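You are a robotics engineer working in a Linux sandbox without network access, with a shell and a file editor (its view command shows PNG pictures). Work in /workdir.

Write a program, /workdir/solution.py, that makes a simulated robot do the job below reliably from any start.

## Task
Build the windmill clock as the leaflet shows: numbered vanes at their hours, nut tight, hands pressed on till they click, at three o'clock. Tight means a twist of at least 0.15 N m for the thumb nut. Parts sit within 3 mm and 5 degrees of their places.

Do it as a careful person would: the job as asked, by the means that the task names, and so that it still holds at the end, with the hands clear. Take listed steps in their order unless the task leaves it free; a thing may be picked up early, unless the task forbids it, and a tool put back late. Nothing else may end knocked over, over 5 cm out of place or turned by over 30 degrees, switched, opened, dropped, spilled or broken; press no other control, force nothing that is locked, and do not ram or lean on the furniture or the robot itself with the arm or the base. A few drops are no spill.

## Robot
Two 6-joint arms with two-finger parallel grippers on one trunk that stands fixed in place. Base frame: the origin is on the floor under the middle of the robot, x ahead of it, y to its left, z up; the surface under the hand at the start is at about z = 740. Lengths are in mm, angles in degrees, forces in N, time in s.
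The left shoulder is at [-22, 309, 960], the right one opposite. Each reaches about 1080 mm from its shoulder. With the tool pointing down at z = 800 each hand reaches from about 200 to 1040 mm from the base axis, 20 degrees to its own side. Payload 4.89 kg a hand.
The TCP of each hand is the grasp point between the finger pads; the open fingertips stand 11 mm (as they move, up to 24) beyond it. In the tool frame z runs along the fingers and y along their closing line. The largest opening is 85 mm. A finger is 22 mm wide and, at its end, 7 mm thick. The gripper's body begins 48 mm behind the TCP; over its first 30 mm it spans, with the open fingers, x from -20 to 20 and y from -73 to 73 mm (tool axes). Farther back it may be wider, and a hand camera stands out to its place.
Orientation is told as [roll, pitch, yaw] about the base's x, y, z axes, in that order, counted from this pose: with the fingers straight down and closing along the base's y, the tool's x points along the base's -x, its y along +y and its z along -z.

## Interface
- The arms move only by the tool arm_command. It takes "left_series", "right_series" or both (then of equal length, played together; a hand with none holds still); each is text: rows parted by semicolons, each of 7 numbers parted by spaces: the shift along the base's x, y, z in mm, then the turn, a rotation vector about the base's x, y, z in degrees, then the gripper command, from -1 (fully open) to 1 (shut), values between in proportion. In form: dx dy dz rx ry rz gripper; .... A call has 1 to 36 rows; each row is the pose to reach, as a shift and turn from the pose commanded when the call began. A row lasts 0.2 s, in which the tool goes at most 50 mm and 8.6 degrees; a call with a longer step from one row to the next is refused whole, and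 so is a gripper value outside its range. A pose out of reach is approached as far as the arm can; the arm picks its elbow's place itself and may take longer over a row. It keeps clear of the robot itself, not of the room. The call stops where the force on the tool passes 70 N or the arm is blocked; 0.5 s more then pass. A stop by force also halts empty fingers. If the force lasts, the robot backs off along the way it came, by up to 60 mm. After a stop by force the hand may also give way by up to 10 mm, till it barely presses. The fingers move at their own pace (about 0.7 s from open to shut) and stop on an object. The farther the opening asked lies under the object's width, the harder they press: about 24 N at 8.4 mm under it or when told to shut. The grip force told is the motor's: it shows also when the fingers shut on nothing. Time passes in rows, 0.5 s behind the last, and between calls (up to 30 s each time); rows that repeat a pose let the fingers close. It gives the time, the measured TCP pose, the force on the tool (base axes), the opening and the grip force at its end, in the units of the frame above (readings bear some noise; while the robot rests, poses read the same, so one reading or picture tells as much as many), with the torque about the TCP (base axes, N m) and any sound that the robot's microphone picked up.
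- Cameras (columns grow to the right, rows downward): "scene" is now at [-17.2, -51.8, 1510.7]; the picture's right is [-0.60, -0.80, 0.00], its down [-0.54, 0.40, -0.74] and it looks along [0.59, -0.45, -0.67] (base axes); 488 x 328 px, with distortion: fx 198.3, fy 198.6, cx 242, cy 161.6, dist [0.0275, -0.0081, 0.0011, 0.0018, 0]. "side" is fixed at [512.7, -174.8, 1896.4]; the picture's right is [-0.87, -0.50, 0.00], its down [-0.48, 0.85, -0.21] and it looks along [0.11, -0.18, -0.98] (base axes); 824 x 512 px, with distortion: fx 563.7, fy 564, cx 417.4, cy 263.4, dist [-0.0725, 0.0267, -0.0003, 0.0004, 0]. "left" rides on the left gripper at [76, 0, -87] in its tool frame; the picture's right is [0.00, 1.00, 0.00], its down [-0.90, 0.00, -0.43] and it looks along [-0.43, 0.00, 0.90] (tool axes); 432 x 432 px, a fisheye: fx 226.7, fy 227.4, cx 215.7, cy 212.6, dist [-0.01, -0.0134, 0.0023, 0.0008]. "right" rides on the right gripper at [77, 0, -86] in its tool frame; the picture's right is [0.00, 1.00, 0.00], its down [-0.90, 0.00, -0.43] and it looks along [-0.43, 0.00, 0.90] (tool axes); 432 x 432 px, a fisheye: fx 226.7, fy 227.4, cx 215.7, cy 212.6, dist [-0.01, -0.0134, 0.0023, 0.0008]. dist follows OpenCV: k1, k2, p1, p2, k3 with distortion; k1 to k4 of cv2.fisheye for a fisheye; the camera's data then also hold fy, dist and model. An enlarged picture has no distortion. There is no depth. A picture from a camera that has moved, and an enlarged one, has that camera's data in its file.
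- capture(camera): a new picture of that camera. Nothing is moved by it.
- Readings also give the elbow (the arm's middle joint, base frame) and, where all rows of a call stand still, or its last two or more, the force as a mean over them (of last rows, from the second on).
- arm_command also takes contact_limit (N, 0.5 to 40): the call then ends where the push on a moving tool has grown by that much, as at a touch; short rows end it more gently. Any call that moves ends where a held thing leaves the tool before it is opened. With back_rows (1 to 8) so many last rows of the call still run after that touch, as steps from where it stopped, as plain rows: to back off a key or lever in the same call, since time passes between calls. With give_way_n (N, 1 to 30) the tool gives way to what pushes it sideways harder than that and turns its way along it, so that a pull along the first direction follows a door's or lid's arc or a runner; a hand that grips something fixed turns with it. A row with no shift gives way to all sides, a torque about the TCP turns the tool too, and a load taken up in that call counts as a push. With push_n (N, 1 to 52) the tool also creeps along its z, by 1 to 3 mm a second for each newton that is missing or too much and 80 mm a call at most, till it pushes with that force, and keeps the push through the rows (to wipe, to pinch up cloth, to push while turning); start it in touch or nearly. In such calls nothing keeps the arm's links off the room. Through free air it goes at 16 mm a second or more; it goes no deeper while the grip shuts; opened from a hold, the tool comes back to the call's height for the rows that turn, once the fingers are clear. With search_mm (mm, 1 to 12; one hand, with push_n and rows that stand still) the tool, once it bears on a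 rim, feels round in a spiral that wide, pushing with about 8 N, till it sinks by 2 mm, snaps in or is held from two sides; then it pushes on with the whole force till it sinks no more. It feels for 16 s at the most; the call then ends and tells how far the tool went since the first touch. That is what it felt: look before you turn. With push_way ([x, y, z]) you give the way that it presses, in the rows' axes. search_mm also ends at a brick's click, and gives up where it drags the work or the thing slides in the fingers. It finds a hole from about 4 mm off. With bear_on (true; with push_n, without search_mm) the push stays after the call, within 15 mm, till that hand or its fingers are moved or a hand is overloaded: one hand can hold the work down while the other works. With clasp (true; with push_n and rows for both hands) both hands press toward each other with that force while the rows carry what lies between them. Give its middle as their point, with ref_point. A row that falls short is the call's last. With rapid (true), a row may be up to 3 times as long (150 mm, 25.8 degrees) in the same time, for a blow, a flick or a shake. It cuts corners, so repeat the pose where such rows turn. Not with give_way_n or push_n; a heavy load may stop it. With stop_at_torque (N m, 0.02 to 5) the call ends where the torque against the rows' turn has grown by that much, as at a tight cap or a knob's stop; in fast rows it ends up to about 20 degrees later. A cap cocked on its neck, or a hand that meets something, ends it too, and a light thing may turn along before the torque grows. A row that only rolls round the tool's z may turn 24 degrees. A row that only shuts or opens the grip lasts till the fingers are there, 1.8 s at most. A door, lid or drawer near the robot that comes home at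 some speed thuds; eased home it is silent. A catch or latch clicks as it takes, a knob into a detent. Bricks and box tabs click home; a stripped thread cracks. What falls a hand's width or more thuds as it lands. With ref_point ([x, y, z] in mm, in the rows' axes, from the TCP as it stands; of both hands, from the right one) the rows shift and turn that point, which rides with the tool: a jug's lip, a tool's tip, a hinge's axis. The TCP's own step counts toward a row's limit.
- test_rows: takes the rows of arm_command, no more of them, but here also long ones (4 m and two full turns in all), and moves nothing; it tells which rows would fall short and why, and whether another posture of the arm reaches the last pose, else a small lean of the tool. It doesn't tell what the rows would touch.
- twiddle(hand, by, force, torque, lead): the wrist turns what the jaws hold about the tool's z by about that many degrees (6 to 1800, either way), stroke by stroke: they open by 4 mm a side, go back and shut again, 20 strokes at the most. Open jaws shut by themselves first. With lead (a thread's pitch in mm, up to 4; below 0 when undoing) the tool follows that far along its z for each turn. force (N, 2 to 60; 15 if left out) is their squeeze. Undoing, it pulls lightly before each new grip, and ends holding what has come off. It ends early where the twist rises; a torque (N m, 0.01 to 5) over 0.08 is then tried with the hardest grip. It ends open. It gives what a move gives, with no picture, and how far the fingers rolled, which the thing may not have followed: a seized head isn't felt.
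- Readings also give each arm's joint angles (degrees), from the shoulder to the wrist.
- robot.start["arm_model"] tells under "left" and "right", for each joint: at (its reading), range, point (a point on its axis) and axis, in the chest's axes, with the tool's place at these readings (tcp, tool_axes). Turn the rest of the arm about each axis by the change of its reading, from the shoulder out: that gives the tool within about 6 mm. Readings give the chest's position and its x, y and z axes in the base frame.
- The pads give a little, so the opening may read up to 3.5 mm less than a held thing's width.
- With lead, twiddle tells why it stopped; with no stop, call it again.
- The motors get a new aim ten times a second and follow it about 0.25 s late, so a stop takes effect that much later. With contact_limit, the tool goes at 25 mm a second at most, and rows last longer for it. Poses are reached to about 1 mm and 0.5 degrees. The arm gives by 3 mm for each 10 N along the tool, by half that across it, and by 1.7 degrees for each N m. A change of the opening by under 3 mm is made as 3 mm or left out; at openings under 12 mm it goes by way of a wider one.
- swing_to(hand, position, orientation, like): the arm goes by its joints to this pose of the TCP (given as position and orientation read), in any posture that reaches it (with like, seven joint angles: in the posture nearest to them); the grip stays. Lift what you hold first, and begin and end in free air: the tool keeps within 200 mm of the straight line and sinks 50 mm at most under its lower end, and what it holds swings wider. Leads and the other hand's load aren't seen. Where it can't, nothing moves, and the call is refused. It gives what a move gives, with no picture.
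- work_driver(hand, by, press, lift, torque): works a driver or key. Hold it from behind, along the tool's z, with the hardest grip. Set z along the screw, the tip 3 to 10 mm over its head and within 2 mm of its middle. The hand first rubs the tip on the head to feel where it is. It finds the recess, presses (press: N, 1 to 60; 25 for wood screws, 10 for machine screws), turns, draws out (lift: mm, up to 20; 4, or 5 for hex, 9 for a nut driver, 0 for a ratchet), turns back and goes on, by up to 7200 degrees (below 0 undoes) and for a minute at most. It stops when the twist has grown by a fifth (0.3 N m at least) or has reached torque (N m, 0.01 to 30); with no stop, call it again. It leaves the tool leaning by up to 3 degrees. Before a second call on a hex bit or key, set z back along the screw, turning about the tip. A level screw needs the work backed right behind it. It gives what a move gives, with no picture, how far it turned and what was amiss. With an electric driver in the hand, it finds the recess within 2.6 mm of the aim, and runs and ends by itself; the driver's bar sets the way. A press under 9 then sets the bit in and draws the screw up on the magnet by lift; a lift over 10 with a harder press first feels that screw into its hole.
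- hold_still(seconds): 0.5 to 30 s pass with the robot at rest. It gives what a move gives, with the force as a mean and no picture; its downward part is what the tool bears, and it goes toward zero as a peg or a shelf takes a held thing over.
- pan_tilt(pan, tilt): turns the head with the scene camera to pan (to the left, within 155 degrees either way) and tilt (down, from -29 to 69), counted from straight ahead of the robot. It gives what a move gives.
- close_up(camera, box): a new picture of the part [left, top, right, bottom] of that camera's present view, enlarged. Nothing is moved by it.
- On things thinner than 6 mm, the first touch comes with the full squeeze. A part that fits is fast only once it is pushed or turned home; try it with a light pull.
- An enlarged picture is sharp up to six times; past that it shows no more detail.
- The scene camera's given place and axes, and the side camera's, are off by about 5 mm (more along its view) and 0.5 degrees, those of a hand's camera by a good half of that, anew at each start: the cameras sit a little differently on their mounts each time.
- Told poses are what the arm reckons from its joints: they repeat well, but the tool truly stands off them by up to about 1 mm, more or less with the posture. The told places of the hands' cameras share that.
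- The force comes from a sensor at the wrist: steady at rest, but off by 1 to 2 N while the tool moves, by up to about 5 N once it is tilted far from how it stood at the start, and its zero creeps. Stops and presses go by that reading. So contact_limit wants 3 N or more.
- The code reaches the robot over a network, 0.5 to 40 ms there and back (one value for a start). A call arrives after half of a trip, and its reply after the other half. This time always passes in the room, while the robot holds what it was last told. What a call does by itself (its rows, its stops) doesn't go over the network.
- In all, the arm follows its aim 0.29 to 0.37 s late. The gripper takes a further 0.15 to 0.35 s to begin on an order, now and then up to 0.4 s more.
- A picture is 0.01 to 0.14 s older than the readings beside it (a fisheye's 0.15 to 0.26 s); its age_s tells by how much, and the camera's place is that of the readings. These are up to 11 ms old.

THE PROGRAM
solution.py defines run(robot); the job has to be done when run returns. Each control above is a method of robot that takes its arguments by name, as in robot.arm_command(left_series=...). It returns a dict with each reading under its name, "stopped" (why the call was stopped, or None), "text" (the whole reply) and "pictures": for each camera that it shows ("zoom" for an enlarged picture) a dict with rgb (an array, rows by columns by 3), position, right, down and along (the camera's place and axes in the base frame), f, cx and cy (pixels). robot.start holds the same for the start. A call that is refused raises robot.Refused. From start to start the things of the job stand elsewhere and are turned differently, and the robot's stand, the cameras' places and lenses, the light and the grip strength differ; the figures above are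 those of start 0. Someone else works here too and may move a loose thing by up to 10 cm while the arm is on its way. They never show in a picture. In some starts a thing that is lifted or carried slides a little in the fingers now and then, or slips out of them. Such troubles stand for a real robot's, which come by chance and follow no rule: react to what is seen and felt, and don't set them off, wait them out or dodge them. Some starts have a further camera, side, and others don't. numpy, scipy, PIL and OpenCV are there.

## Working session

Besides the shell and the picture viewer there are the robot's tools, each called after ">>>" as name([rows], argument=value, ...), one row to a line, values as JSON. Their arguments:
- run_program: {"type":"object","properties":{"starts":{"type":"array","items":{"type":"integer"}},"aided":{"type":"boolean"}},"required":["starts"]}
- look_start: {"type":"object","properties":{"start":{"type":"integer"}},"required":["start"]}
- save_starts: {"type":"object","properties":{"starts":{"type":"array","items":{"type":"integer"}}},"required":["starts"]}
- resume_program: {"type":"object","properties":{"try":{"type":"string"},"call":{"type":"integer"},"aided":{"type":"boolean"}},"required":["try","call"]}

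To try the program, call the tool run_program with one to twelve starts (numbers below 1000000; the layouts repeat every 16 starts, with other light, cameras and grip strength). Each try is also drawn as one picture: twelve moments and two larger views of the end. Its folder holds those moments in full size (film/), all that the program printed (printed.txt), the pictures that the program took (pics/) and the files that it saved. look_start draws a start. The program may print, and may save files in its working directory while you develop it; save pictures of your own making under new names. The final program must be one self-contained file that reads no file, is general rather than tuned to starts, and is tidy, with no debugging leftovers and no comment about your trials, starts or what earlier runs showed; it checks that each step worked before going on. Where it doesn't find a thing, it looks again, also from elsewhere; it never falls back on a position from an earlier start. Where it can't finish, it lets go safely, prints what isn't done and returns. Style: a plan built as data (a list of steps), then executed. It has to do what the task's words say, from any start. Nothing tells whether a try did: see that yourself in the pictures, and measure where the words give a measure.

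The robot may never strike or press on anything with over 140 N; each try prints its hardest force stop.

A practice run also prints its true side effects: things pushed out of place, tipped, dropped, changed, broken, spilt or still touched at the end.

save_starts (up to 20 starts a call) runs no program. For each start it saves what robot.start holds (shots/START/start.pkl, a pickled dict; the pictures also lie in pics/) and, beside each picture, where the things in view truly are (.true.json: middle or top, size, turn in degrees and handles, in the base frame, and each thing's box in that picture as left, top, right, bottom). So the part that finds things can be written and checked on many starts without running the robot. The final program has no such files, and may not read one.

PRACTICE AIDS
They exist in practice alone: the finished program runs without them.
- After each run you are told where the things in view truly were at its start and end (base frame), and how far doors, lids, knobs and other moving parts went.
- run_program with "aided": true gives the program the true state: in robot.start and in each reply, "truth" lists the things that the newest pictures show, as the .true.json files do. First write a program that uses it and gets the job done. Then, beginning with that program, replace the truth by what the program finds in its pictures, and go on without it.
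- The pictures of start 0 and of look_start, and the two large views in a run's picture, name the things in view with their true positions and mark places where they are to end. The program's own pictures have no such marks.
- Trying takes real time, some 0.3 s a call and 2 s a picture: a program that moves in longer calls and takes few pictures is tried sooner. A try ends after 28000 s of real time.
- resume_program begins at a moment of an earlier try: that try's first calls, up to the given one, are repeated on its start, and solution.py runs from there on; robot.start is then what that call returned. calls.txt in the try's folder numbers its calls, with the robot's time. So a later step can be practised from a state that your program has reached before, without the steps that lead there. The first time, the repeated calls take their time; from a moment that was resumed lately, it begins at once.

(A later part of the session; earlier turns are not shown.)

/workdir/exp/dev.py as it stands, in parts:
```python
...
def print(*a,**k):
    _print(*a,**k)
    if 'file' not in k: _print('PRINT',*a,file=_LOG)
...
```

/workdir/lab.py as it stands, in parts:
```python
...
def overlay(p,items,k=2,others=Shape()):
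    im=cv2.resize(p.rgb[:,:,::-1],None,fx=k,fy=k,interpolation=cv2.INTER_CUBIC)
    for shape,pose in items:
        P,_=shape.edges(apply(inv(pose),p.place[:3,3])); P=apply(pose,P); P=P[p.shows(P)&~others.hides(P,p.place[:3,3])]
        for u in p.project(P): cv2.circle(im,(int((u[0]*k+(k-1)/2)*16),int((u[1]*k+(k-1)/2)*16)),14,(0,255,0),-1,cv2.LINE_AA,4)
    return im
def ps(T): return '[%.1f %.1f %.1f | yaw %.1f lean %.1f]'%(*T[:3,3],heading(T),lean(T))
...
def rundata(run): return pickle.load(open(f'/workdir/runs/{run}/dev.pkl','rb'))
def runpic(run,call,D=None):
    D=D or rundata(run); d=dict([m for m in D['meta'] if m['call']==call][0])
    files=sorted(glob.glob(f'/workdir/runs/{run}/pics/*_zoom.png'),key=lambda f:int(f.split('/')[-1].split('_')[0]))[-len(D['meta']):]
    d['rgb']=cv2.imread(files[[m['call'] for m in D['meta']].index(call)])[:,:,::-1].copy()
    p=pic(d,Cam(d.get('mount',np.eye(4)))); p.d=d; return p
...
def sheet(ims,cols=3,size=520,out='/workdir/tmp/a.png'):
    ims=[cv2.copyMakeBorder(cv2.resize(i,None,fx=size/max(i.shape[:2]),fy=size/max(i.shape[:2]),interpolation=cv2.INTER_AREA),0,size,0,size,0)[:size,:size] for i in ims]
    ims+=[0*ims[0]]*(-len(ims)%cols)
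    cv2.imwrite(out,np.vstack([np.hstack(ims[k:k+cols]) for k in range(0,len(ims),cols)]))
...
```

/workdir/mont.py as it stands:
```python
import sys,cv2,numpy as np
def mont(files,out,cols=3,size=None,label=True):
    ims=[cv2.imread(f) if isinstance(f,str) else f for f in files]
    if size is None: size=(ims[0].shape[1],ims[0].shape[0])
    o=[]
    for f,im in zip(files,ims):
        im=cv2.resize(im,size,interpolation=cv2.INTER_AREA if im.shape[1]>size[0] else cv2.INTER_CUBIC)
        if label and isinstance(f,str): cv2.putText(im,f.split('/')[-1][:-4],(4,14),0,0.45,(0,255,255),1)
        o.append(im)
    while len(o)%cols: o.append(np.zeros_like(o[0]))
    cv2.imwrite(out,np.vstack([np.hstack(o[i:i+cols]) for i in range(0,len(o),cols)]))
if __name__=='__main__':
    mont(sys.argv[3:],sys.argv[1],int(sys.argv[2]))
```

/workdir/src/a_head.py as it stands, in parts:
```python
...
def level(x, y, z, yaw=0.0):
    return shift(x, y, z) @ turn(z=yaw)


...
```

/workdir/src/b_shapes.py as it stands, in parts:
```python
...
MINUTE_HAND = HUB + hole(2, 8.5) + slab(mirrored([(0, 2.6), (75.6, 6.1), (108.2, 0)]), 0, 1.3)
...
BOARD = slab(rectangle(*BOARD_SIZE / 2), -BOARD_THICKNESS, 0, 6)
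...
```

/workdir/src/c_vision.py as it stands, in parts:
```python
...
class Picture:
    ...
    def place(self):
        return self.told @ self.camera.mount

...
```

>>> run_program(starts=[128,134,130,132,143,137,131,139])

```text
start 128: the program ran to its end; ended at 923 s after 558 calls; force stops 0; side effects: none; picture: runs/044_start128/film.png
truly, at the start (base frame, mm): plain vane middle [439.0, -551.0, 753.0], turned -135.0 degrees; plain vane middle [743.0, -247.0, 753.0], turned -135.0 degrees; number three vane middle [902.0, -314.0, 754.0], turned 45.0 degrees; plain vane middle [345.0, -645.0, 753.0], turned -135.0 degrees; plain vane middle [789.0, -201.0, 753.0], turned 45.0 degrees; number six vane middle [392.0, -598.0, 754.0], turned 45.0 degrees; plain vane middle [934.0, -92.0, 753.0], turned 149.0 degrees; plain vane middle [856.0, -360.0, 753.0], turned -135.0 degrees; number nine vane middle [836.0, -154.0, 754.0], turned -135.0 degrees; plain vane middle [949.0, -267.0, 753.0], turned -135.0 degrees; plain vane middle [1027.0, -177.0, 749.0], turned -135.0 degrees; hub cover middle [562.0, -712.0, 757.0], turned 20.0 degrees; thumb nut middle [311.0, -713.0, 754.0], turned 162.0 degrees; hour hand middle [440.0, -744.0, 754.0], turned -45.0 degrees; minute hand middle [351.0, -794.0, 754.0], turned 93.0 degrees
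truly, at the end (base frame, mm): plain vane middle [565.0, -435.0, 773.0], turned 74.0 degrees; plain vane middle [627.0, -550.0, 773.0], turned 164.0 degrees; number three vane middle [586.0, -525.0, 774.0], turned 134.0 degrees; plain vane middle [743.0, -440.0, 773.0], turned -77.0 degrees; plain vane middle [563.0, -483.0, 773.0], turned 104.0 degrees; number six vane middle [590.0, -394.0, 774.0], turned 43.0 degrees; plain vane middle [679.0, -373.0, 773.0], turned -17.0 degrees; plain vane middle [675.0, -551.0, 773.0], turned -166.0 degrees; number nine vane middle [720.0, -398.0, 774.0], turned -46.0 degrees; plain vane middle [632.0, -372.0, 773.0], turned 14.0 degrees; plain vane middle [741.0, -488.0, 773.0], turned -106.0 degrees; hub cover middle [653.0, -462.0, 786.0], turned 12.0 degrees; thumb nut middle [653.0, -461.0, 799.0], turned 142.0 degrees; hour hand middle [629.0, -484.0, 811.0], turned -137.0 degrees; minute hand middle [687.0, -497.0, 822.0], turned -137.0 degrees; clock frame middle [665.0, -474.0, 787.0], turned -137.0 degrees
The nut is tight: it bore 0.20 N m.
press hand (minute hand at 12): the minute hand is not seen in the fingers
reached step 22 of 22 calls 558 t 923.5 real 2029

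start 134: the program ran to its end; ended at 807 s after 504 calls; force stops 0; side effects: none; picture: runs/044_start134/film.png
truly, at the start (base frame, mm): plain vane middle [704.0, -195.0, 753.0], turned -91.0 degrees; plain vane middle [750.0, 200.0, 753.0], turned -90.0 degrees; number three vane middle [910.0, 266.0, 754.0], turned 90.0 degrees; plain vane middle [750.0, -362.0, 753.0], turned -90.0 degrees; plain vane middle [750.0, 266.0, 753.0], turned 90.0 degrees; number six vane middle [750.0, -296.0, 754.0], turned 90.0 degrees; plain vane middle [757.0, 455.0, 751.0], turned -151.0 degrees; plain vane middle [910.0, 200.0, 753.0], turned -90.0 degrees; number nine vane middle [750.0, 332.0, 754.0], turned -90.0 degrees; plain vane middle [910.0, 332.0, 753.0], turned -90.0 degrees; plain vane middle [995.0, 450.0, 751.0], turned -123.0 degrees; hub cover middle [920.0, -265.0, 757.0], turned -90.0 degrees; thumb nut middle [769.0, -446.0, 754.0], turned 103.0 degrees; hour hand middle [888.0, -365.0, 754.0], turned 0.0 degrees; minute hand middle [901.0, -473.0, 745.0], turned -88.0 degrees; clock frame middle [852.0, -15.0, 787.0], turned -90.0 degrees
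truly, at the end (base frame, mm): plain vane middle [916.0, -60.0, 773.0], turned -120.0 degrees; plain vane middle [790.0, -95.0, 773.0], turned 150.0 degrees; number three vane middle [836.0, -107.0, 774.0], turned -180.0 degrees; plain vane middle [882.0, -94.0, 773.0], turned -150.0 degrees; plain vane middle [756.0, 31.0, 773.0], turned 61.0 degrees; number six vane middle [744.0, -15.0, 774.0], turned 90.0 degrees; plain vane middle [882.0, 65.0, 773.0], turned -30.0 degrees; plain vane middle [756.0, -61.0, 773.0], turned 120.0 degrees; number nine vane middle [836.0, 77.0, 774.0], turned 0.0 degrees; plain vane middle [790.0, 65.0, 773.0], turned 30.0 degrees; plain vane middle [916.0, 31.0, 773.0], turned -60.0 degrees; hub cover middle [836.0, -14.0, 786.0], turned -65.0 degrees; thumb nut middle [836.0, -15.0, 799.0], turned 71.0 degrees; hour hand middle [836.0, -47.0, 811.0], turned -91.0 degrees; minute hand middle [886.0, -15.0, 822.0], turned -90.0 degrees
The nut is tight: it bore 0.27 N m.
reached step 22 of 22 calls 504 t 806.8 real 1629

start 130: the program ran to its end; ended at 772 s after 477 calls; force stops 0; side effects: none; picture: runs/044_start130/film.png
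truly, at the start (base frame, mm): plain vane middle [700.0, -180.0, 753.0], turned -90.0 degrees; plain vane middle [700.0, 250.0, 753.0], turned -90.0 degrees; number three vane middle [860.0, 316.0, 754.0], turned 90.0 degrees; plain vane middle [700.0, -312.0, 753.0], turned -90.0 degrees; plain vane middle [700.0, 316.0, 753.0], turned 90.0 degrees; number six vane middle [700.0, -246.0, 754.0], turned 90.0 degrees; plain vane middle [700.0, 448.0, 753.0], turned 90.0 degrees; plain vane middle [860.0, 250.0, 753.0], turned -90.0 degrees; number nine vane middle [700.0, 382.0, 754.0], turned -90.0 degrees; plain vane middle [860.0, 382.0, 753.0], turned -90.0 degrees; plain vane middle [970.0, 510.0, 748.0], turned -159.0 degrees; hub cover middle [844.0, -214.0, 757.0], turned -179.0 degrees; thumb nut middle [699.0, -411.0, 754.0], turned 28.0 degrees; hour hand middle [838.0, -315.0, 754.0], turned 0.0 degrees; minute hand middle [894.0, -428.0, 745.0], turned -95.0 degrees; clock frame middle [802.0, 35.0, 787.0], turned -90.0 degrees
truly, at the end (base frame, mm): plain vane middle [866.0, -9.0, 773.0], turned -119.0 degrees; plain vane middle [740.0, -43.0, 773.0], turned 150.0 degrees; number three vane middle [786.0, -56.0, 774.0], turned 180.0 degrees; plain vane middle [833.0, 116.0, 773.0], turned -30.0 degrees; plain vane middle [707.0, -9.0, 773.0], turned 119.0 degrees; number six vane middle [694.0, 37.0, 774.0], turned 90.0 degrees; plain vane middle [707.0, 83.0, 773.0], turned 60.0 degrees; plain vane middle [833.0, -43.0, 773.0], turned -150.0 degrees; number nine vane middle [786.0, 129.0, 774.0], turned 0.0 degrees; plain vane middle [740.0, 117.0, 773.0], turned 30.0 degrees; plain vane middle [866.0, 83.0, 773.0], turned -59.0 degrees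; hub cover middle [786.0, 37.0, 786.0], turned -155.0 degrees; thumb nut middle [786.0, 37.0, 799.0], turned 8.0 degrees; hour hand middle [787.0, 4.0, 811.0], turned -89.0 degrees; minute hand middle [836.0, 37.0, 822.0], turned -90.0 degrees
The nut is tight: it bore 0.23 N m.
reached step 22 of 22 calls 477 t 771.8 real 1456

start 132: the program ran to its end; ended at 751 s after 467 calls; force stops 0; side effects: none; picture: runs/044_start132/film.png
truly, at the start (base frame, mm): plain vane middle [700.0, -180.0, 753.0], turned -90.0 degrees; plain vane middle [700.0, 250.0, 753.0], turned -90.0 degrees; number three vane middle [860.0, 316.0, 754.0], turned 90.0 degrees; plain vane middle [700.0, -312.0, 753.0], turned -90.0 degrees; plain vane middle [700.0, 316.0, 753.0], turned 90.0 degrees; number six vane middle [700.0, -246.0, 754.0], turned 90.0 degrees; plain vane middle [687.0, 469.0, 753.0], turned 116.0 degrees; plain vane middle [860.0, 250.0, 753.0], turned -90.0 degrees; number nine vane middle [700.0, 382.0, 754.0], turned -90.0 degrees; plain vane middle [860.0, 382.0, 753.0], turned -90.0 degrees; plain vane middle [847.0, 493.0, 753.0], turned -144.0 degrees; hub cover middle [860.0, -208.0, 757.0], turned 0.0 degrees; thumb nut middle [746.0, -422.0, 751.0], turned -56.0 degrees; hour hand middle [838.0, -315.0, 754.0], turned 0.0 degrees; minute hand middle [855.0, -370.0, 754.0], turned -90.0 degrees; clock frame middle [802.0, 35.0, 787.0], turned -90.0 degrees
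truly, at the end (base frame, mm): plain vane middle [830.0, -44.0, 773.0], turned -150.0 degrees; plain vane middle [737.0, -45.0, 773.0], turned 150.0 degrees; number three vane middle [784.0, -57.0, 774.0], turned 180.0 degrees; plain vane middle [863.0, 81.0, 773.0], turned -60.0 degrees; plain vane middle [704.0, -11.0, 773.0], turned 120.0 degrees; number six vane middle [692.0, 35.0, 774.0], turned 90.0 degrees; plain vane middle [830.0, 115.0, 773.0], turned -30.0 degrees; plain vane middle [864.0, -11.0, 773.0], turned -120.0 degrees; number nine vane middle [784.0, 127.0, 774.0], turned 0.0 degrees; plain vane middle [738.0, 115.0, 773.0], turned 31.0 degrees; plain vane middle [704.0, 81.0, 773.0], turned 60.0 degrees; hub cover middle [784.0, 36.0, 786.0], turned 14.0 degrees; thumb nut middle [784.0, 35.0, 799.0], turned -21.0 degrees; hour hand middle [784.0, 3.0, 811.0], turned -90.0 degrees; minute hand middle [833.0, 36.0, 822.0], turned -89.0 degrees
The nut is tight: it bore 0.26 N m.
reached step 22 of 22 calls 467 t 751.2 real 1459

start 143: the program ran to its end; ended at 824 s after 534 calls; force stops 0; side effects: none; picture: runs/044_start143/film.png
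truly, at the start (base frame, mm): plain vane middle [750.0, -230.0, 753.0], turned -90.0 degrees; plain vane middle [750.0, 200.0, 753.0], turned -90.0 degrees; number three vane middle [910.0, 266.0, 754.0], turned 90.0 degrees; plain vane middle [750.0, -362.0, 753.0], turned -90.0 degrees; plain vane middle [750.0, 266.0, 753.0], turned 90.0 degrees; number six vane middle [750.0, -296.0, 754.0], turned 90.0 degrees; plain vane middle [724.0, 434.0, 753.0], turned -137.0 degrees; plain vane middle [910.0, 200.0, 753.0], turned -90.0 degrees; number nine vane middle [750.0, 332.0, 754.0], turned -90.0 degrees; plain vane middle [910.0, 332.0, 753.0], turned -90.0 degrees; plain vane middle [957.0, 457.0, 751.0], turned -133.0 degrees; hub cover middle [920.0, -265.0, 757.0], turned -90.0 degrees; thumb nut middle [800.0, -463.0, 754.0], turned 1.0 degrees; hour hand middle [888.0, -365.0, 754.0], turned 0.0 degrees; minute hand middle [925.0, -446.0, 754.0], turned 113.0 degrees; clock frame middle [852.0, -15.0, 787.0], turned -90.0 degrees
truly, at the end (base frame, mm): plain vane middle [915.0, -57.0, 773.0], turned -119.0 degrees; plain vane middle [790.0, -93.0, 773.0], turned 151.0 degrees; number three vane middle [836.0, -105.0, 774.0], turned -180.0 degrees; plain vane middle [882.0, -92.0, 773.0], turned -149.0 degrees; plain vane middle [756.0, -59.0, 773.0], turned 121.0 degrees; number six vane middle [742.0, -14.0, 774.0], turned 91.0 degrees; plain vane middle [754.0, 32.0, 773.0], turned 61.0 degrees; plain vane middle [880.0, 68.0, 773.0], turned -29.0 degrees; number nine vane middle [834.0, 80.0, 774.0], turned 1.0 degrees; plain vane middle [788.0, 66.0, 773.0], turned 31.0 degrees; plain vane middle [914.0, 34.0, 773.0], turned -59.0 degrees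; hub cover middle [835.0, -13.0, 786.0], turned -64.0 degrees; thumb nut middle [835.0, -13.0, 799.0], turned -19.0 degrees; hour hand middle [836.0, -45.0, 811.0], turned -89.0 degrees; minute hand middle [885.0, -12.0, 822.0], turned -89.0 degrees
set vane (plain at 11): the plain slipped or met something on its way
start nut (nut at 12): the nut slipped or met something on its way
The nut is tight: it bore 0.26 N m.
reached step 22 of 22 calls 534 t 823.6 real 1651

start 137: the program ran to its end; ended at 764 s after 486 calls; force stops 0; side effects: none; picture: runs/044_start137/film.png
truly, at the start (base frame, mm): plain vane middle [750.0, -180.0, 753.0], turned -90.0 degrees; plain vane middle [750.0, 250.0, 753.0], turned -90.0 degrees; number three vane middle [910.0, 316.0, 754.0], turned 90.0 degrees; plain vane middle [750.0, -312.0, 753.0], turned -90.0 degrees; plain vane middle [750.0, 316.0, 753.0], turned 90.0 degrees; number six vane middle [750.0, -246.0, 754.0], turned 90.0 degrees; plain vane middle [745.0, 487.0, 753.0], turned -128.0 degrees; plain vane middle [910.0, 250.0, 753.0], turned -90.0 degrees; number nine vane middle [750.0, 382.0, 754.0], turned -90.0 degrees; plain vane middle [910.0, 382.0, 753.0], turned -90.0 degrees; plain vane middle [952.0, 480.0, 753.0], turned 135.0 degrees; hub cover middle [949.0, -206.0, 757.0], turned -2.0 degrees; thumb nut middle [794.0, -380.0, 754.0], turned 117.0 degrees; hour hand middle [914.0, -314.0, 754.0], turned 22.0 degrees; minute hand middle [851.0, -465.0, 750.0], turned 170.0 degrees
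truly, at the end (base frame, mm): plain vane middle [911.0, -11.0, 773.0], turned -121.0 degrees; plain vane middle [785.0, -44.0, 773.0], turned 150.0 degrees; number three vane middle [831.0, -57.0, 774.0], turned 179.0 degrees; plain vane middle [877.0, -44.0, 773.0], turned -150.0 degrees; plain vane middle [752.0, 82.0, 773.0], turned 60.0 degrees; number six vane middle [740.0, 36.0, 774.0], turned 90.0 degrees; plain vane middle [912.0, 81.0, 773.0], turned -60.0 degrees; plain vane middle [752.0, -10.0, 773.0], turned 120.0 degrees; number nine vane middle [833.0, 128.0, 774.0], turned 0.0 degrees; plain vane middle [786.0, 116.0, 773.0], turned 30.0 degrees; plain vane middle [879.0, 116.0, 773.0], turned -30.0 degrees; hub cover middle [832.0, 36.0, 786.0], turned -13.0 degrees; thumb nut middle [832.0, 36.0, 799.0], turned 97.0 degrees; hour hand middle [832.0, 3.0, 811.0], turned -90.0 degrees; minute hand middle [882.0, 36.0, 822.0], turned -90.0 degrees
The nut is tight: it bore 0.26 N m.
reached step 22 of 22 calls 486 t 763.8 real 1527

start 131: the program ran to its end; ended at 1181 s after 683 calls; force stops 0; side effects: none; picture: runs/044_start131/film.png
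truly, at the start (base frame, mm): plain vane middle [750.0, -230.0, 753.0], turned -90.0 degrees; plain vane middle [750.0, 200.0, 753.0], turned -90.0 degrees; number three vane middle [910.0, 266.0, 754.0], turned 90.0 degrees; plain vane middle [750.0, -362.0, 753.0], turned -90.0 degrees; plain vane middle [750.0, 266.0, 753.0], turned 90.0 degrees; number six vane middle [750.0, -296.0, 754.0], turned 90.0 degrees; plain vane middle [738.0, 439.0, 753.0], turned -123.0 degrees; plain vane middle [910.0, 200.0, 753.0], turned -90.0 degrees; number nine vane middle [750.0, 332.0, 754.0], turned -90.0 degrees; plain vane middle [910.0, 332.0, 753.0], turned -90.0 degrees; plain vane middle [910.0, 398.0, 753.0], turned 90.0 degrees; hub cover middle [920.0, -265.0, 757.0], turned -90.0 degrees; thumb nut middle [745.0, -430.0, 754.0], turned -90.0 degrees; hour hand middle [888.0, -365.0, 754.0], turned 0.0 degrees; minute hand middle [904.0, -449.0, 754.0], turned -91.0 degrees
truly, at the end (base frame, mm): plain vane middle [914.0, -60.0, 773.0], turned -120.0 degrees; plain vane middle [788.0, -94.0, 773.0], turned 151.0 degrees; number three vane middle [834.0, -106.0, 774.0], turned -179.0 degrees; plain vane middle [880.0, -93.0, 773.0], turned -149.0 degrees; plain vane middle [754.0, -61.0, 773.0], turned 120.0 degrees; number six vane middle [741.0, -15.0, 774.0], turned 90.0 degrees; plain vane middle [913.0, 32.0, 773.0], turned -60.0 degrees; plain vane middle [879.0, 66.0, 773.0], turned -29.0 degrees; number nine vane middle [832.0, 78.0, 774.0], turned 1.0 degrees; plain vane middle [787.0, 65.0, 773.0], turned 31.0 degrees; plain vane middle [753.0, 31.0, 773.0], turned 61.0 degrees; hub cover middle [834.0, -14.0, 786.0], turned -32.0 degrees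; thumb nut middle [834.0, -14.0, 799.0], turned -108.0 degrees; hour hand middle [834.0, -47.0, 811.0], turned -89.0 degrees; minute hand middle [883.0, -13.0, 822.0], turned -89.0 degrees
set cover (cover at 12): the cover slipped or met something on its way
set cover (cover at 12): not on their seats: plain at 2
set vane (plain at 2): no plain is to be seen
The nut is tight: it bore 0.27 N m.
reached step 22 of 22 calls 683 t 1180.7 real 2144

start 139: the program ran to its end; ended at 1007 s after 566 calls; force stops 0; side effects: none; picture: runs/044_start139/film.png
truly, at the start (base frame, mm): plain vane middle [700.0, -230.0, 753.0], turned -90.0 degrees; plain vane middle [700.0, 200.0, 753.0], turned -90.0 degrees; number three vane middle [860.0, 266.0, 754.0], turned 90.0 degrees; plain vane middle [700.0, -362.0, 753.0], turned -90.0 degrees; plain vane middle [700.0, 266.0, 753.0], turned 90.0 degrees; number six vane middle [700.0, -296.0, 754.0], turned 90.0 degrees; plain vane middle [680.0, 442.0, 752.0], turned 91.0 degrees; plain vane middle [860.0, 200.0, 753.0], turned -90.0 degrees; number nine vane middle [700.0, 332.0, 754.0], turned -90.0 degrees; plain vane middle [860.0, 332.0, 753.0], turned -90.0 degrees; plain vane middle [952.0, 410.0, 753.0], turned 84.0 degrees; hub cover middle [870.0, -265.0, 757.0], turned -90.0 degrees; thumb nut middle [714.0, -457.0, 754.0], turned 116.0 degrees; hour hand middle [838.0, -365.0, 754.0], turned 0.0 degrees; minute hand middle [849.0, -492.0, 745.0], turned -99.0 degrees
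truly, at the end (base frame, mm): plain vane middle [864.0, -60.0, 773.0], turned -121.0 degrees; plain vane middle [738.0, -93.0, 773.0], turned 150.0 degrees; number three vane middle [784.0, -106.0, 774.0], turned 180.0 degrees; plain vane middle [830.0, -94.0, 773.0], turned -150.0 degrees; plain vane middle [705.0, -59.0, 773.0], turned 119.0 degrees; number six vane middle [693.0, -13.0, 774.0], turned 90.0 degrees; plain vane middle [832.0, 66.0, 773.0], turned -30.0 degrees; plain vane middle [739.0, 66.0, 773.0], turned 30.0 degrees; number nine vane middle [786.0, 78.0, 774.0], turned 0.0 degrees; plain vane middle [865.0, 32.0, 773.0], turned -60.0 degrees; plain vane middle [705.0, 33.0, 773.0], turned 60.0 degrees; hub cover middle [785.0, -14.0, 786.0], turned -85.0 degrees; thumb nut middle [785.0, -14.0, 799.0], turned 99.0 degrees; hour hand middle [784.0, -46.0, 811.0], turned -91.0 degrees; minute hand middle [849.0, -492.0, 745.0], turned -99.0 degrees
The nut is tight: it bore 0.28 N m.
press hand (minute hand at 12): the minute hand is not seen well enough to be grasped
press hand (minute hand at 12): the fingers did not get hold of the minute hand
press hand (minute hand at 12): the minute hand is not seen well enough to be grasped
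press hand (minute hand at 12): the minute hand is not seen well enough to be grasped
press hand (minute hand at 12): the minute hand is not seen well enough to be grasped
press hand (minute hand at 12): the minute hand is not seen well enough to be grasped
press hand (minute hand at 12): the minute hand is not seen well enough to be grasped
reached step 19 of 22 calls 566 t 1007.0 real 1714
```

```bash
cd /workdir; sed -n '/^STEP 19/,$p' runs/044_start139/log.txt | grep -v "^     fit" | grep -v "view<" | sed 's/np.float64//g' | cut -c1-220 | head -90
```

```text
STEP 19 press hand (minute hand at 12) call 423
  == choose (('minute hand', 12), '[799.2 -479.0 749.3 | yaw -9.0 lean 0.0]', 'right', '[-2.5 0.0 26.5 | yaw 180.0 lean 6.0]', 1.7999999999999998, 18, 34, np.True_) cpu 0.0
#424 t714/1356 arm_ r approach<take  (792.6 -478.2 820.7) (-0.1 -5.8 -8.4) w 34.3 F (-0.2 -0.1 0.2) Mz 0.01  
#426 pic right examine<approach
  == examine ('minute hand', '[798.3 -483.7 741.2 | yaw -9.2 lean 0.8]', (0.62), '(-0.9 -4.6 -8.1 -0.5 0.6 -0.1)') cpu 1.2
  == choose None cpu 0.2
#429 pic right examine<inspect
  == examine ('minute hand', '[799.7 -485.3 749.2 | yaw -8.4 lean 7.3]', (0.81), '(1.4 -1.6 8.0 5.7 4.5 0.5)') cpu 0.2
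  == choose (('minute hand', 12), '[799.7 -485.3 749.2 | yaw -8.4 lean 7.3]', 'right', '[-1.9 3.2 28.4 | yaw 120.0 lean 9.0]', 10.2, 18, 34, np.True_) cpu 0.0
  == choose (('minute hand', 12), '[799.7 -485.3 749.2 | yaw -8.4 lean 7.3]', 'right', '[-1.9 3.2 28.4 | yaw 120.0 lean 9.0]', 10.2, 18, 34, np.True_) cpu 0.0
#430 t726/1371 arm_ r approach<take  (802.1 -481.5 822.6) (-3.0 -2.1 -67.7) w 34.3 F (0.0 -0.2 0.0) Mz 0.0  
#432 pic right examine<approach
  == examine ('minute hand', '[798.1 -481.2 744.9 | yaw -10.2 lean 1.9]', (0.66), '(-1.5 4.1 -4.3 -4.2 -3.4 -1.5)') cpu 1.1
  == choose (('minute hand', 12), '[798.1 -481.2 744.9 | yaw -10.2 lean 1.9]', 'right', '[-2.2 1.3 29.5 | yaw 150.0 lean 6.0]', 21.3, 18, 27, np.True_) cpu 0.0
#433 t731/1377 arm_ r approach<take  (794.5 -477.8 819.5) (-0.2 -4.1 -39.5) w 27.3 F (0.5 -0.3 -0.1) Mz 0.0  
#435 pic right examine<approach
  == examine ('minute hand', '[799.2 -483.7 740.3 | yaw -9.2 lean 0.0]', (0.65), '(1.1 -2.6 -4.7 -1.0 -1.6 1.0)') cpu 0.2
  == choose None cpu 0.2
#438 pic right examine<inspect
  == examine ('minute hand', '[799.4 -485.0 749.1 | yaw -8.7 lean 6.1]', (0.83), '(0.2 -1.3 8.8 4.1 4.6 0.3)') cpu 0.2
  == choose (('minute hand', 12), '[799.4 -485.0 749.1 | yaw -8.7 lean 6.1]', 'right', '[-1.9 3.2 28.4 | yaw 120.0 lean 9.0]', 10.2, 18, 34, np.True_) cpu 0.0
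  == choose (('minute hand', 12), '[799.4 -485.0 749.1 | yaw -8.7 lean 6.1]', 'right', '[-1.9 3.2 28.4 | yaw 120.0 lean 9.0]', 10.2, 18, 34, np.True_) cpu 0.0
#439 t741/1387 arm_ r approach<take  (801.5 -480.2 822.0) (-2.9 -3.4 -67.8) w 34.3 F (0.4 -0.7 0.0) Mz 0.01  
#441 pic right examine<approach
  == examine ('minute hand', '[798.3 -481.3 744.6 | yaw -10.1 lean 1.7]', (0.66), '(-1.1 3.7 -4.5 -3.4 -3.0 -1.2)') cpu 1.1
PRINT press hand (minute hand at 12): the minute hand is not seen well enough to be grasped
#444 pic right find_wheel<recover
  == find_wheel [784.0 -13.5 749.2 | yaw -0.2 lean 0.0] cpu 1.9
STEP 19 press hand (minute hand at 12) call 444
  == choose (('minute hand', 12), '[798.3 -481.3 744.6 | yaw -10.1 lean 1.7]', 'right', '[-2.2 1.3 29.5 | yaw 150.0 lean 6.0]', 21.3, 18, 27, np.True_) cpu 0.0
#445 t753/1402 arm_ r approach<take  (794.6 -478.1 819.1) (-0.4 -4.2 -39.6) w 27.3 F (-0.4 -0.1 0.0) Mz 0.0  
#447 pic right examine<approach
  == examine ('minute hand', '[797.7 -482.3 743.2 | yaw -10.1 lean 2.3]', (0.65), '(-0.6 -1.0 -1.4 1.2 -0.4 -0.1)') cpu 0.2
#448 t755/1405 arm_ r take<bring  (794.9 -481.2 797.0) (0.7 -3.9 -39.7) w 27.3 F (0.2 0.3 0.0) Mz 0.0  
#449 t757/1408 arm_ r take<bring {'contact_limit': 7} (796.3 -482.1 773.0) (0.7 -3.9 -39.7) w 27.3 F (0.0 -0.4 0.5) Mz 0.01  
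#450 t759/1411 arm_ r set_opening<take  (796.3 -482.3 773.8) (0.7 -3.9 -39.7) w 0.0 F (0.2 -0.1 1.5) Mz -0.01  
#451 t760/1414 arm_ r set_opening<take  (796.2 -482.0 773.1) (0.7 -3.9 -39.7) w 26.8 F (0.0 0.0 1.2) Mz 0.01  
#452 t761/1415 arm_ r take<bring  (794.0 -480.3 817.9) (0.7 -3.9 -39.7) w 26.8 F (0.2 -0.4 -0.5) Mz -0.02  
PRINT press hand (minute hand at 12): the fingers did not get hold of the minute hand
#455 pic right find_wheel<recover
  == find_wheel [784.0 -13.5 749.2 | yaw -0.2 lean 0.0] cpu 2.9
STEP 19 press hand (minute hand at 12) call 455
#458 pic right survey<find
#459 pic right survey<find
#460 pic right survey<find
#461 pic right survey<find
  == survey (((19.033231507931166), (-350.0), 0), [('minute hand', '[799.0 -481.0 749.3 | yaw -8.9 lean 0.0]', (0.8))]) cpu 2.2
  == choose (('minute hand', 12), '[799.0 -481.0 749.3 | yaw -8.9 lean 0.0]', 'right', '[-0.0 0.0 25.5 | yaw 180.0 lean 0.0]', 0.0, 18, 34, np.True_) cpu 0.0
#462 t778/1438 arm_ r approach<take  (799.6 -481.1 820.0) (0.1 0.3 -8.3) w 34.1 F (-0.2 0.1 0.3) Mz 0.02  
#464 pic right examine<approach
  == examine ('minute hand', '[798.5 -483.6 742.0 | yaw -8.8 lean 1.5]', (0.65), '(-0.6 -2.6 -7.3 -1.0 1.1 0.1)') cpu 1.8
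  == choose None cpu 0.3
#467 pic right examine<inspect
  == examine ('minute hand', '[799.5 -484.3 748.9 | yaw -8.4 lean 5.6]', (0.82), '(1.0 -0.7 6.9 4.7 3.0 0.1)') cpu 0.4
  == choose (('minute hand', 12), '[799.5 -484.3 748.9 | yaw -8.4 lean 5.6]', 'right', '[-1.3 2.2 28.0 | yaw 120.0 lean 6.0]', 9.3, 18, 34, np.True_) cpu 0.0
  == choose (('minute hand', 12), '[799.5 -484.3 748.9 | yaw -8.4 lean 5.6]', 'right', '[-1.3 2.2 28.0 | yaw 120.0 lean 6.0]', 9.3, 18, 34, np.True_) cpu 0.0
#468 t788/1452 arm_ r approach<take  (802.1 -482.0 822.1) (-2.6 -1.0 -67.9) w 34.1 F (0.5 -0.5 0.0) Mz 0.02  
#470 pic right examine<approach
  == examine ('minute hand', '[799.6 -483.5 740.3 | yaw -8.8 lean 0.0]', (0.65), '(0.1 0.8 -8.6 -3.7 -4.2 -0.2)') cpu 1.6
  == choose None cpu 0.3
#473 pic right examine<inspect
  == examine ('minute hand', '[800.3 -485.1 750.6 | yaw -8.0 lean 7.9]', (0.81), '(0.7 -1.6 10.3 5.3 5.9 0.5)') cpu 0.4
  == choose (('minute hand', 12), '[800.3 -485.1 750.6 | yaw -8.0 lean 7.9]', 'right', '[-1.9 3.2 28.4 | yaw 120.0 lean 9.0]', 10.2, 18, 34, np.True_) cpu 0.0
  == choose (('minute hand', 12), '[800.3 -485.1 750.6 | yaw -8.0 lean 7.9]', 'right', '[-1.9 3.2 28.4 | yaw 120.0 lean 9.0]', 10.2, 18, 34, np.True_) cpu 0.0
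#474 t802/1470 arm_ r approach<take  (804.0 -481.9 824.9) (-3.3 -1.8 -67.3) w 34.1 F (0.1 -0.4 0.0) Mz 0.02  
#476 pic right examine<approach
  == examine ('minute hand', '[799.8 -483.3 740.3 | yaw -8.8 lean 0.0]', (0.65), '(-0.6 1.9 -10.3 -5.3 -5.9 -0.5)') cpu 1.9
  == choose None cpu 0.3
#479 pic right examine<inspect
  == examine ('minute hand', '[800.2 -485.0 748.9 | yaw -8.1 lean 6.8]', (0.81), '(0.4 -1.7 8.6 4.7 4.8 0.4)') cpu 0.3
  == choose (('minute hand', 12), '[800.2 -485.0 748.9 | yaw -8.1 lean 6.8]', 'right', '[-1.9 3.2 28.4 | yaw 120.0 lean 9.0]', 10.2, 18, 34, np.True_) cpu 0.0
PRINT press hand (minute hand at 12): the minute hand is not seen well enough to be grasped
#482 pic right find_wheel<recover
  == find_wheel [784.1 -13.4 749.2 | yaw -0.2 lean 0.0] cpu 2.4
STEP 19 press hand (minute hand at 12) call 482
  == choose (('minute hand', 12), '[800.2 -485.0 748.9 | yaw -8.1 lean 6.8]', 'right', '[-1.9 3.2 28.4 | yaw 120.0 lean 9.0]', 10.2, 18, 34, np.True_) cpu 0.0
#483 t823/1498 arm_ r approach<take  (802.3 -481.1 822.6) (-2.8 -2.6 -67.4) w 34.1 F (0.3 0.3 0.0) Mz 0.0  
#485 pic right examine<approach
  == examine ('minute hand', '[799.1 -481.8 742.7 | yaw -9.3 lean 1.1]', (0.65), '(-1.0 3.2 -6.2 -4.0 -4.1 -1.0)') cpu 1.5
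  == choose None cpu 0.2
#488 pic right examine<inspect
  == examine ('minute hand', '[800.3 -485.1 750.3 | yaw -8.0 lean 7.7]', (0.81), '(1.1 -3.3 7.6 4.4 5.0 1.1)') cpu 0.3
  == choose (('minute hand', 12), '[800.3 -485.1 750.3 | yaw -8.0 lean 7.7]', 'right', '[-1.9 3.2 28.4 | yaw 120.0 lean 9.0]', 10.2, 18, 34, np.True_) cpu 0.0
  == choose (('minute hand', 12), '[800.3 -485.1 750.3 | yaw -8.0 lean 7.7]', 'right', '[-1.9 3.2 28.4 | yaw 120.0 lean 9.0]', 10.2, 18, 34, np.True_) cpu 0.0
#489 t836/1515 arm_ r approach<take  (804.2 -481.7 823.8) (-3.4 -1.9 -67.4) w 34.1 F (0.0 -0.5 -0.1) Mz 0.01  
#491 pic right examine<approach
  == examine ('minute hand', '[799.1 -481.9 742.8 | yaw -9.3 lean 1.7]', (0.67), '(-1.1 3.2 -7.5 -3.6 -5.2 -1.1)') cpu 1.4
  == choose None cpu 0.2
#494 pic right examine<inspect
  == examine ('minute hand', '[800.3 -485.0 749.4 | yaw -8.1 lean 6.7]', (0.81), '(1.2 -3.1 6.6 3.0 4.3 1.1)') cpu 0.3
```

```bash
cd /workdir && python3 - <<'EOF'
from lab import *
R='044_start139'; D=rundata(R); ims=[]
for c in (426,429,435):
    p=runpic(R,c,D); print(c,p.rgb.shape,p.place[:3,3].round(),ps(p.d['board']))
    ims.append(cv2.resize(p.rgb[:,:,::-1],None,fx=2,fy=2))
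for c in (426,429,435):
    p=runpic(R,c,D); ims.append(overlay(p,[(MINUTE_HAND,level(799.3,-483.6,740.3,-9)),(BOARD,p.d['board'])]))
sheet(ims,3,640)
EOF
```

```text
426 (432, 432, 3) [ 706. -463.  898.] [784.1 -33.2 749.3 | yaw -0.1 lean 0.0]
429 (432, 432, 3) [ 832. -529. 1021.] [784.1 -33.2 749.3 | yaw -0.1 lean 0.0]
435 (432, 432, 3) [ 730. -422.  899.] [784.1 -33.2 749.3 | yaw -0.1 lean 0.0]
```

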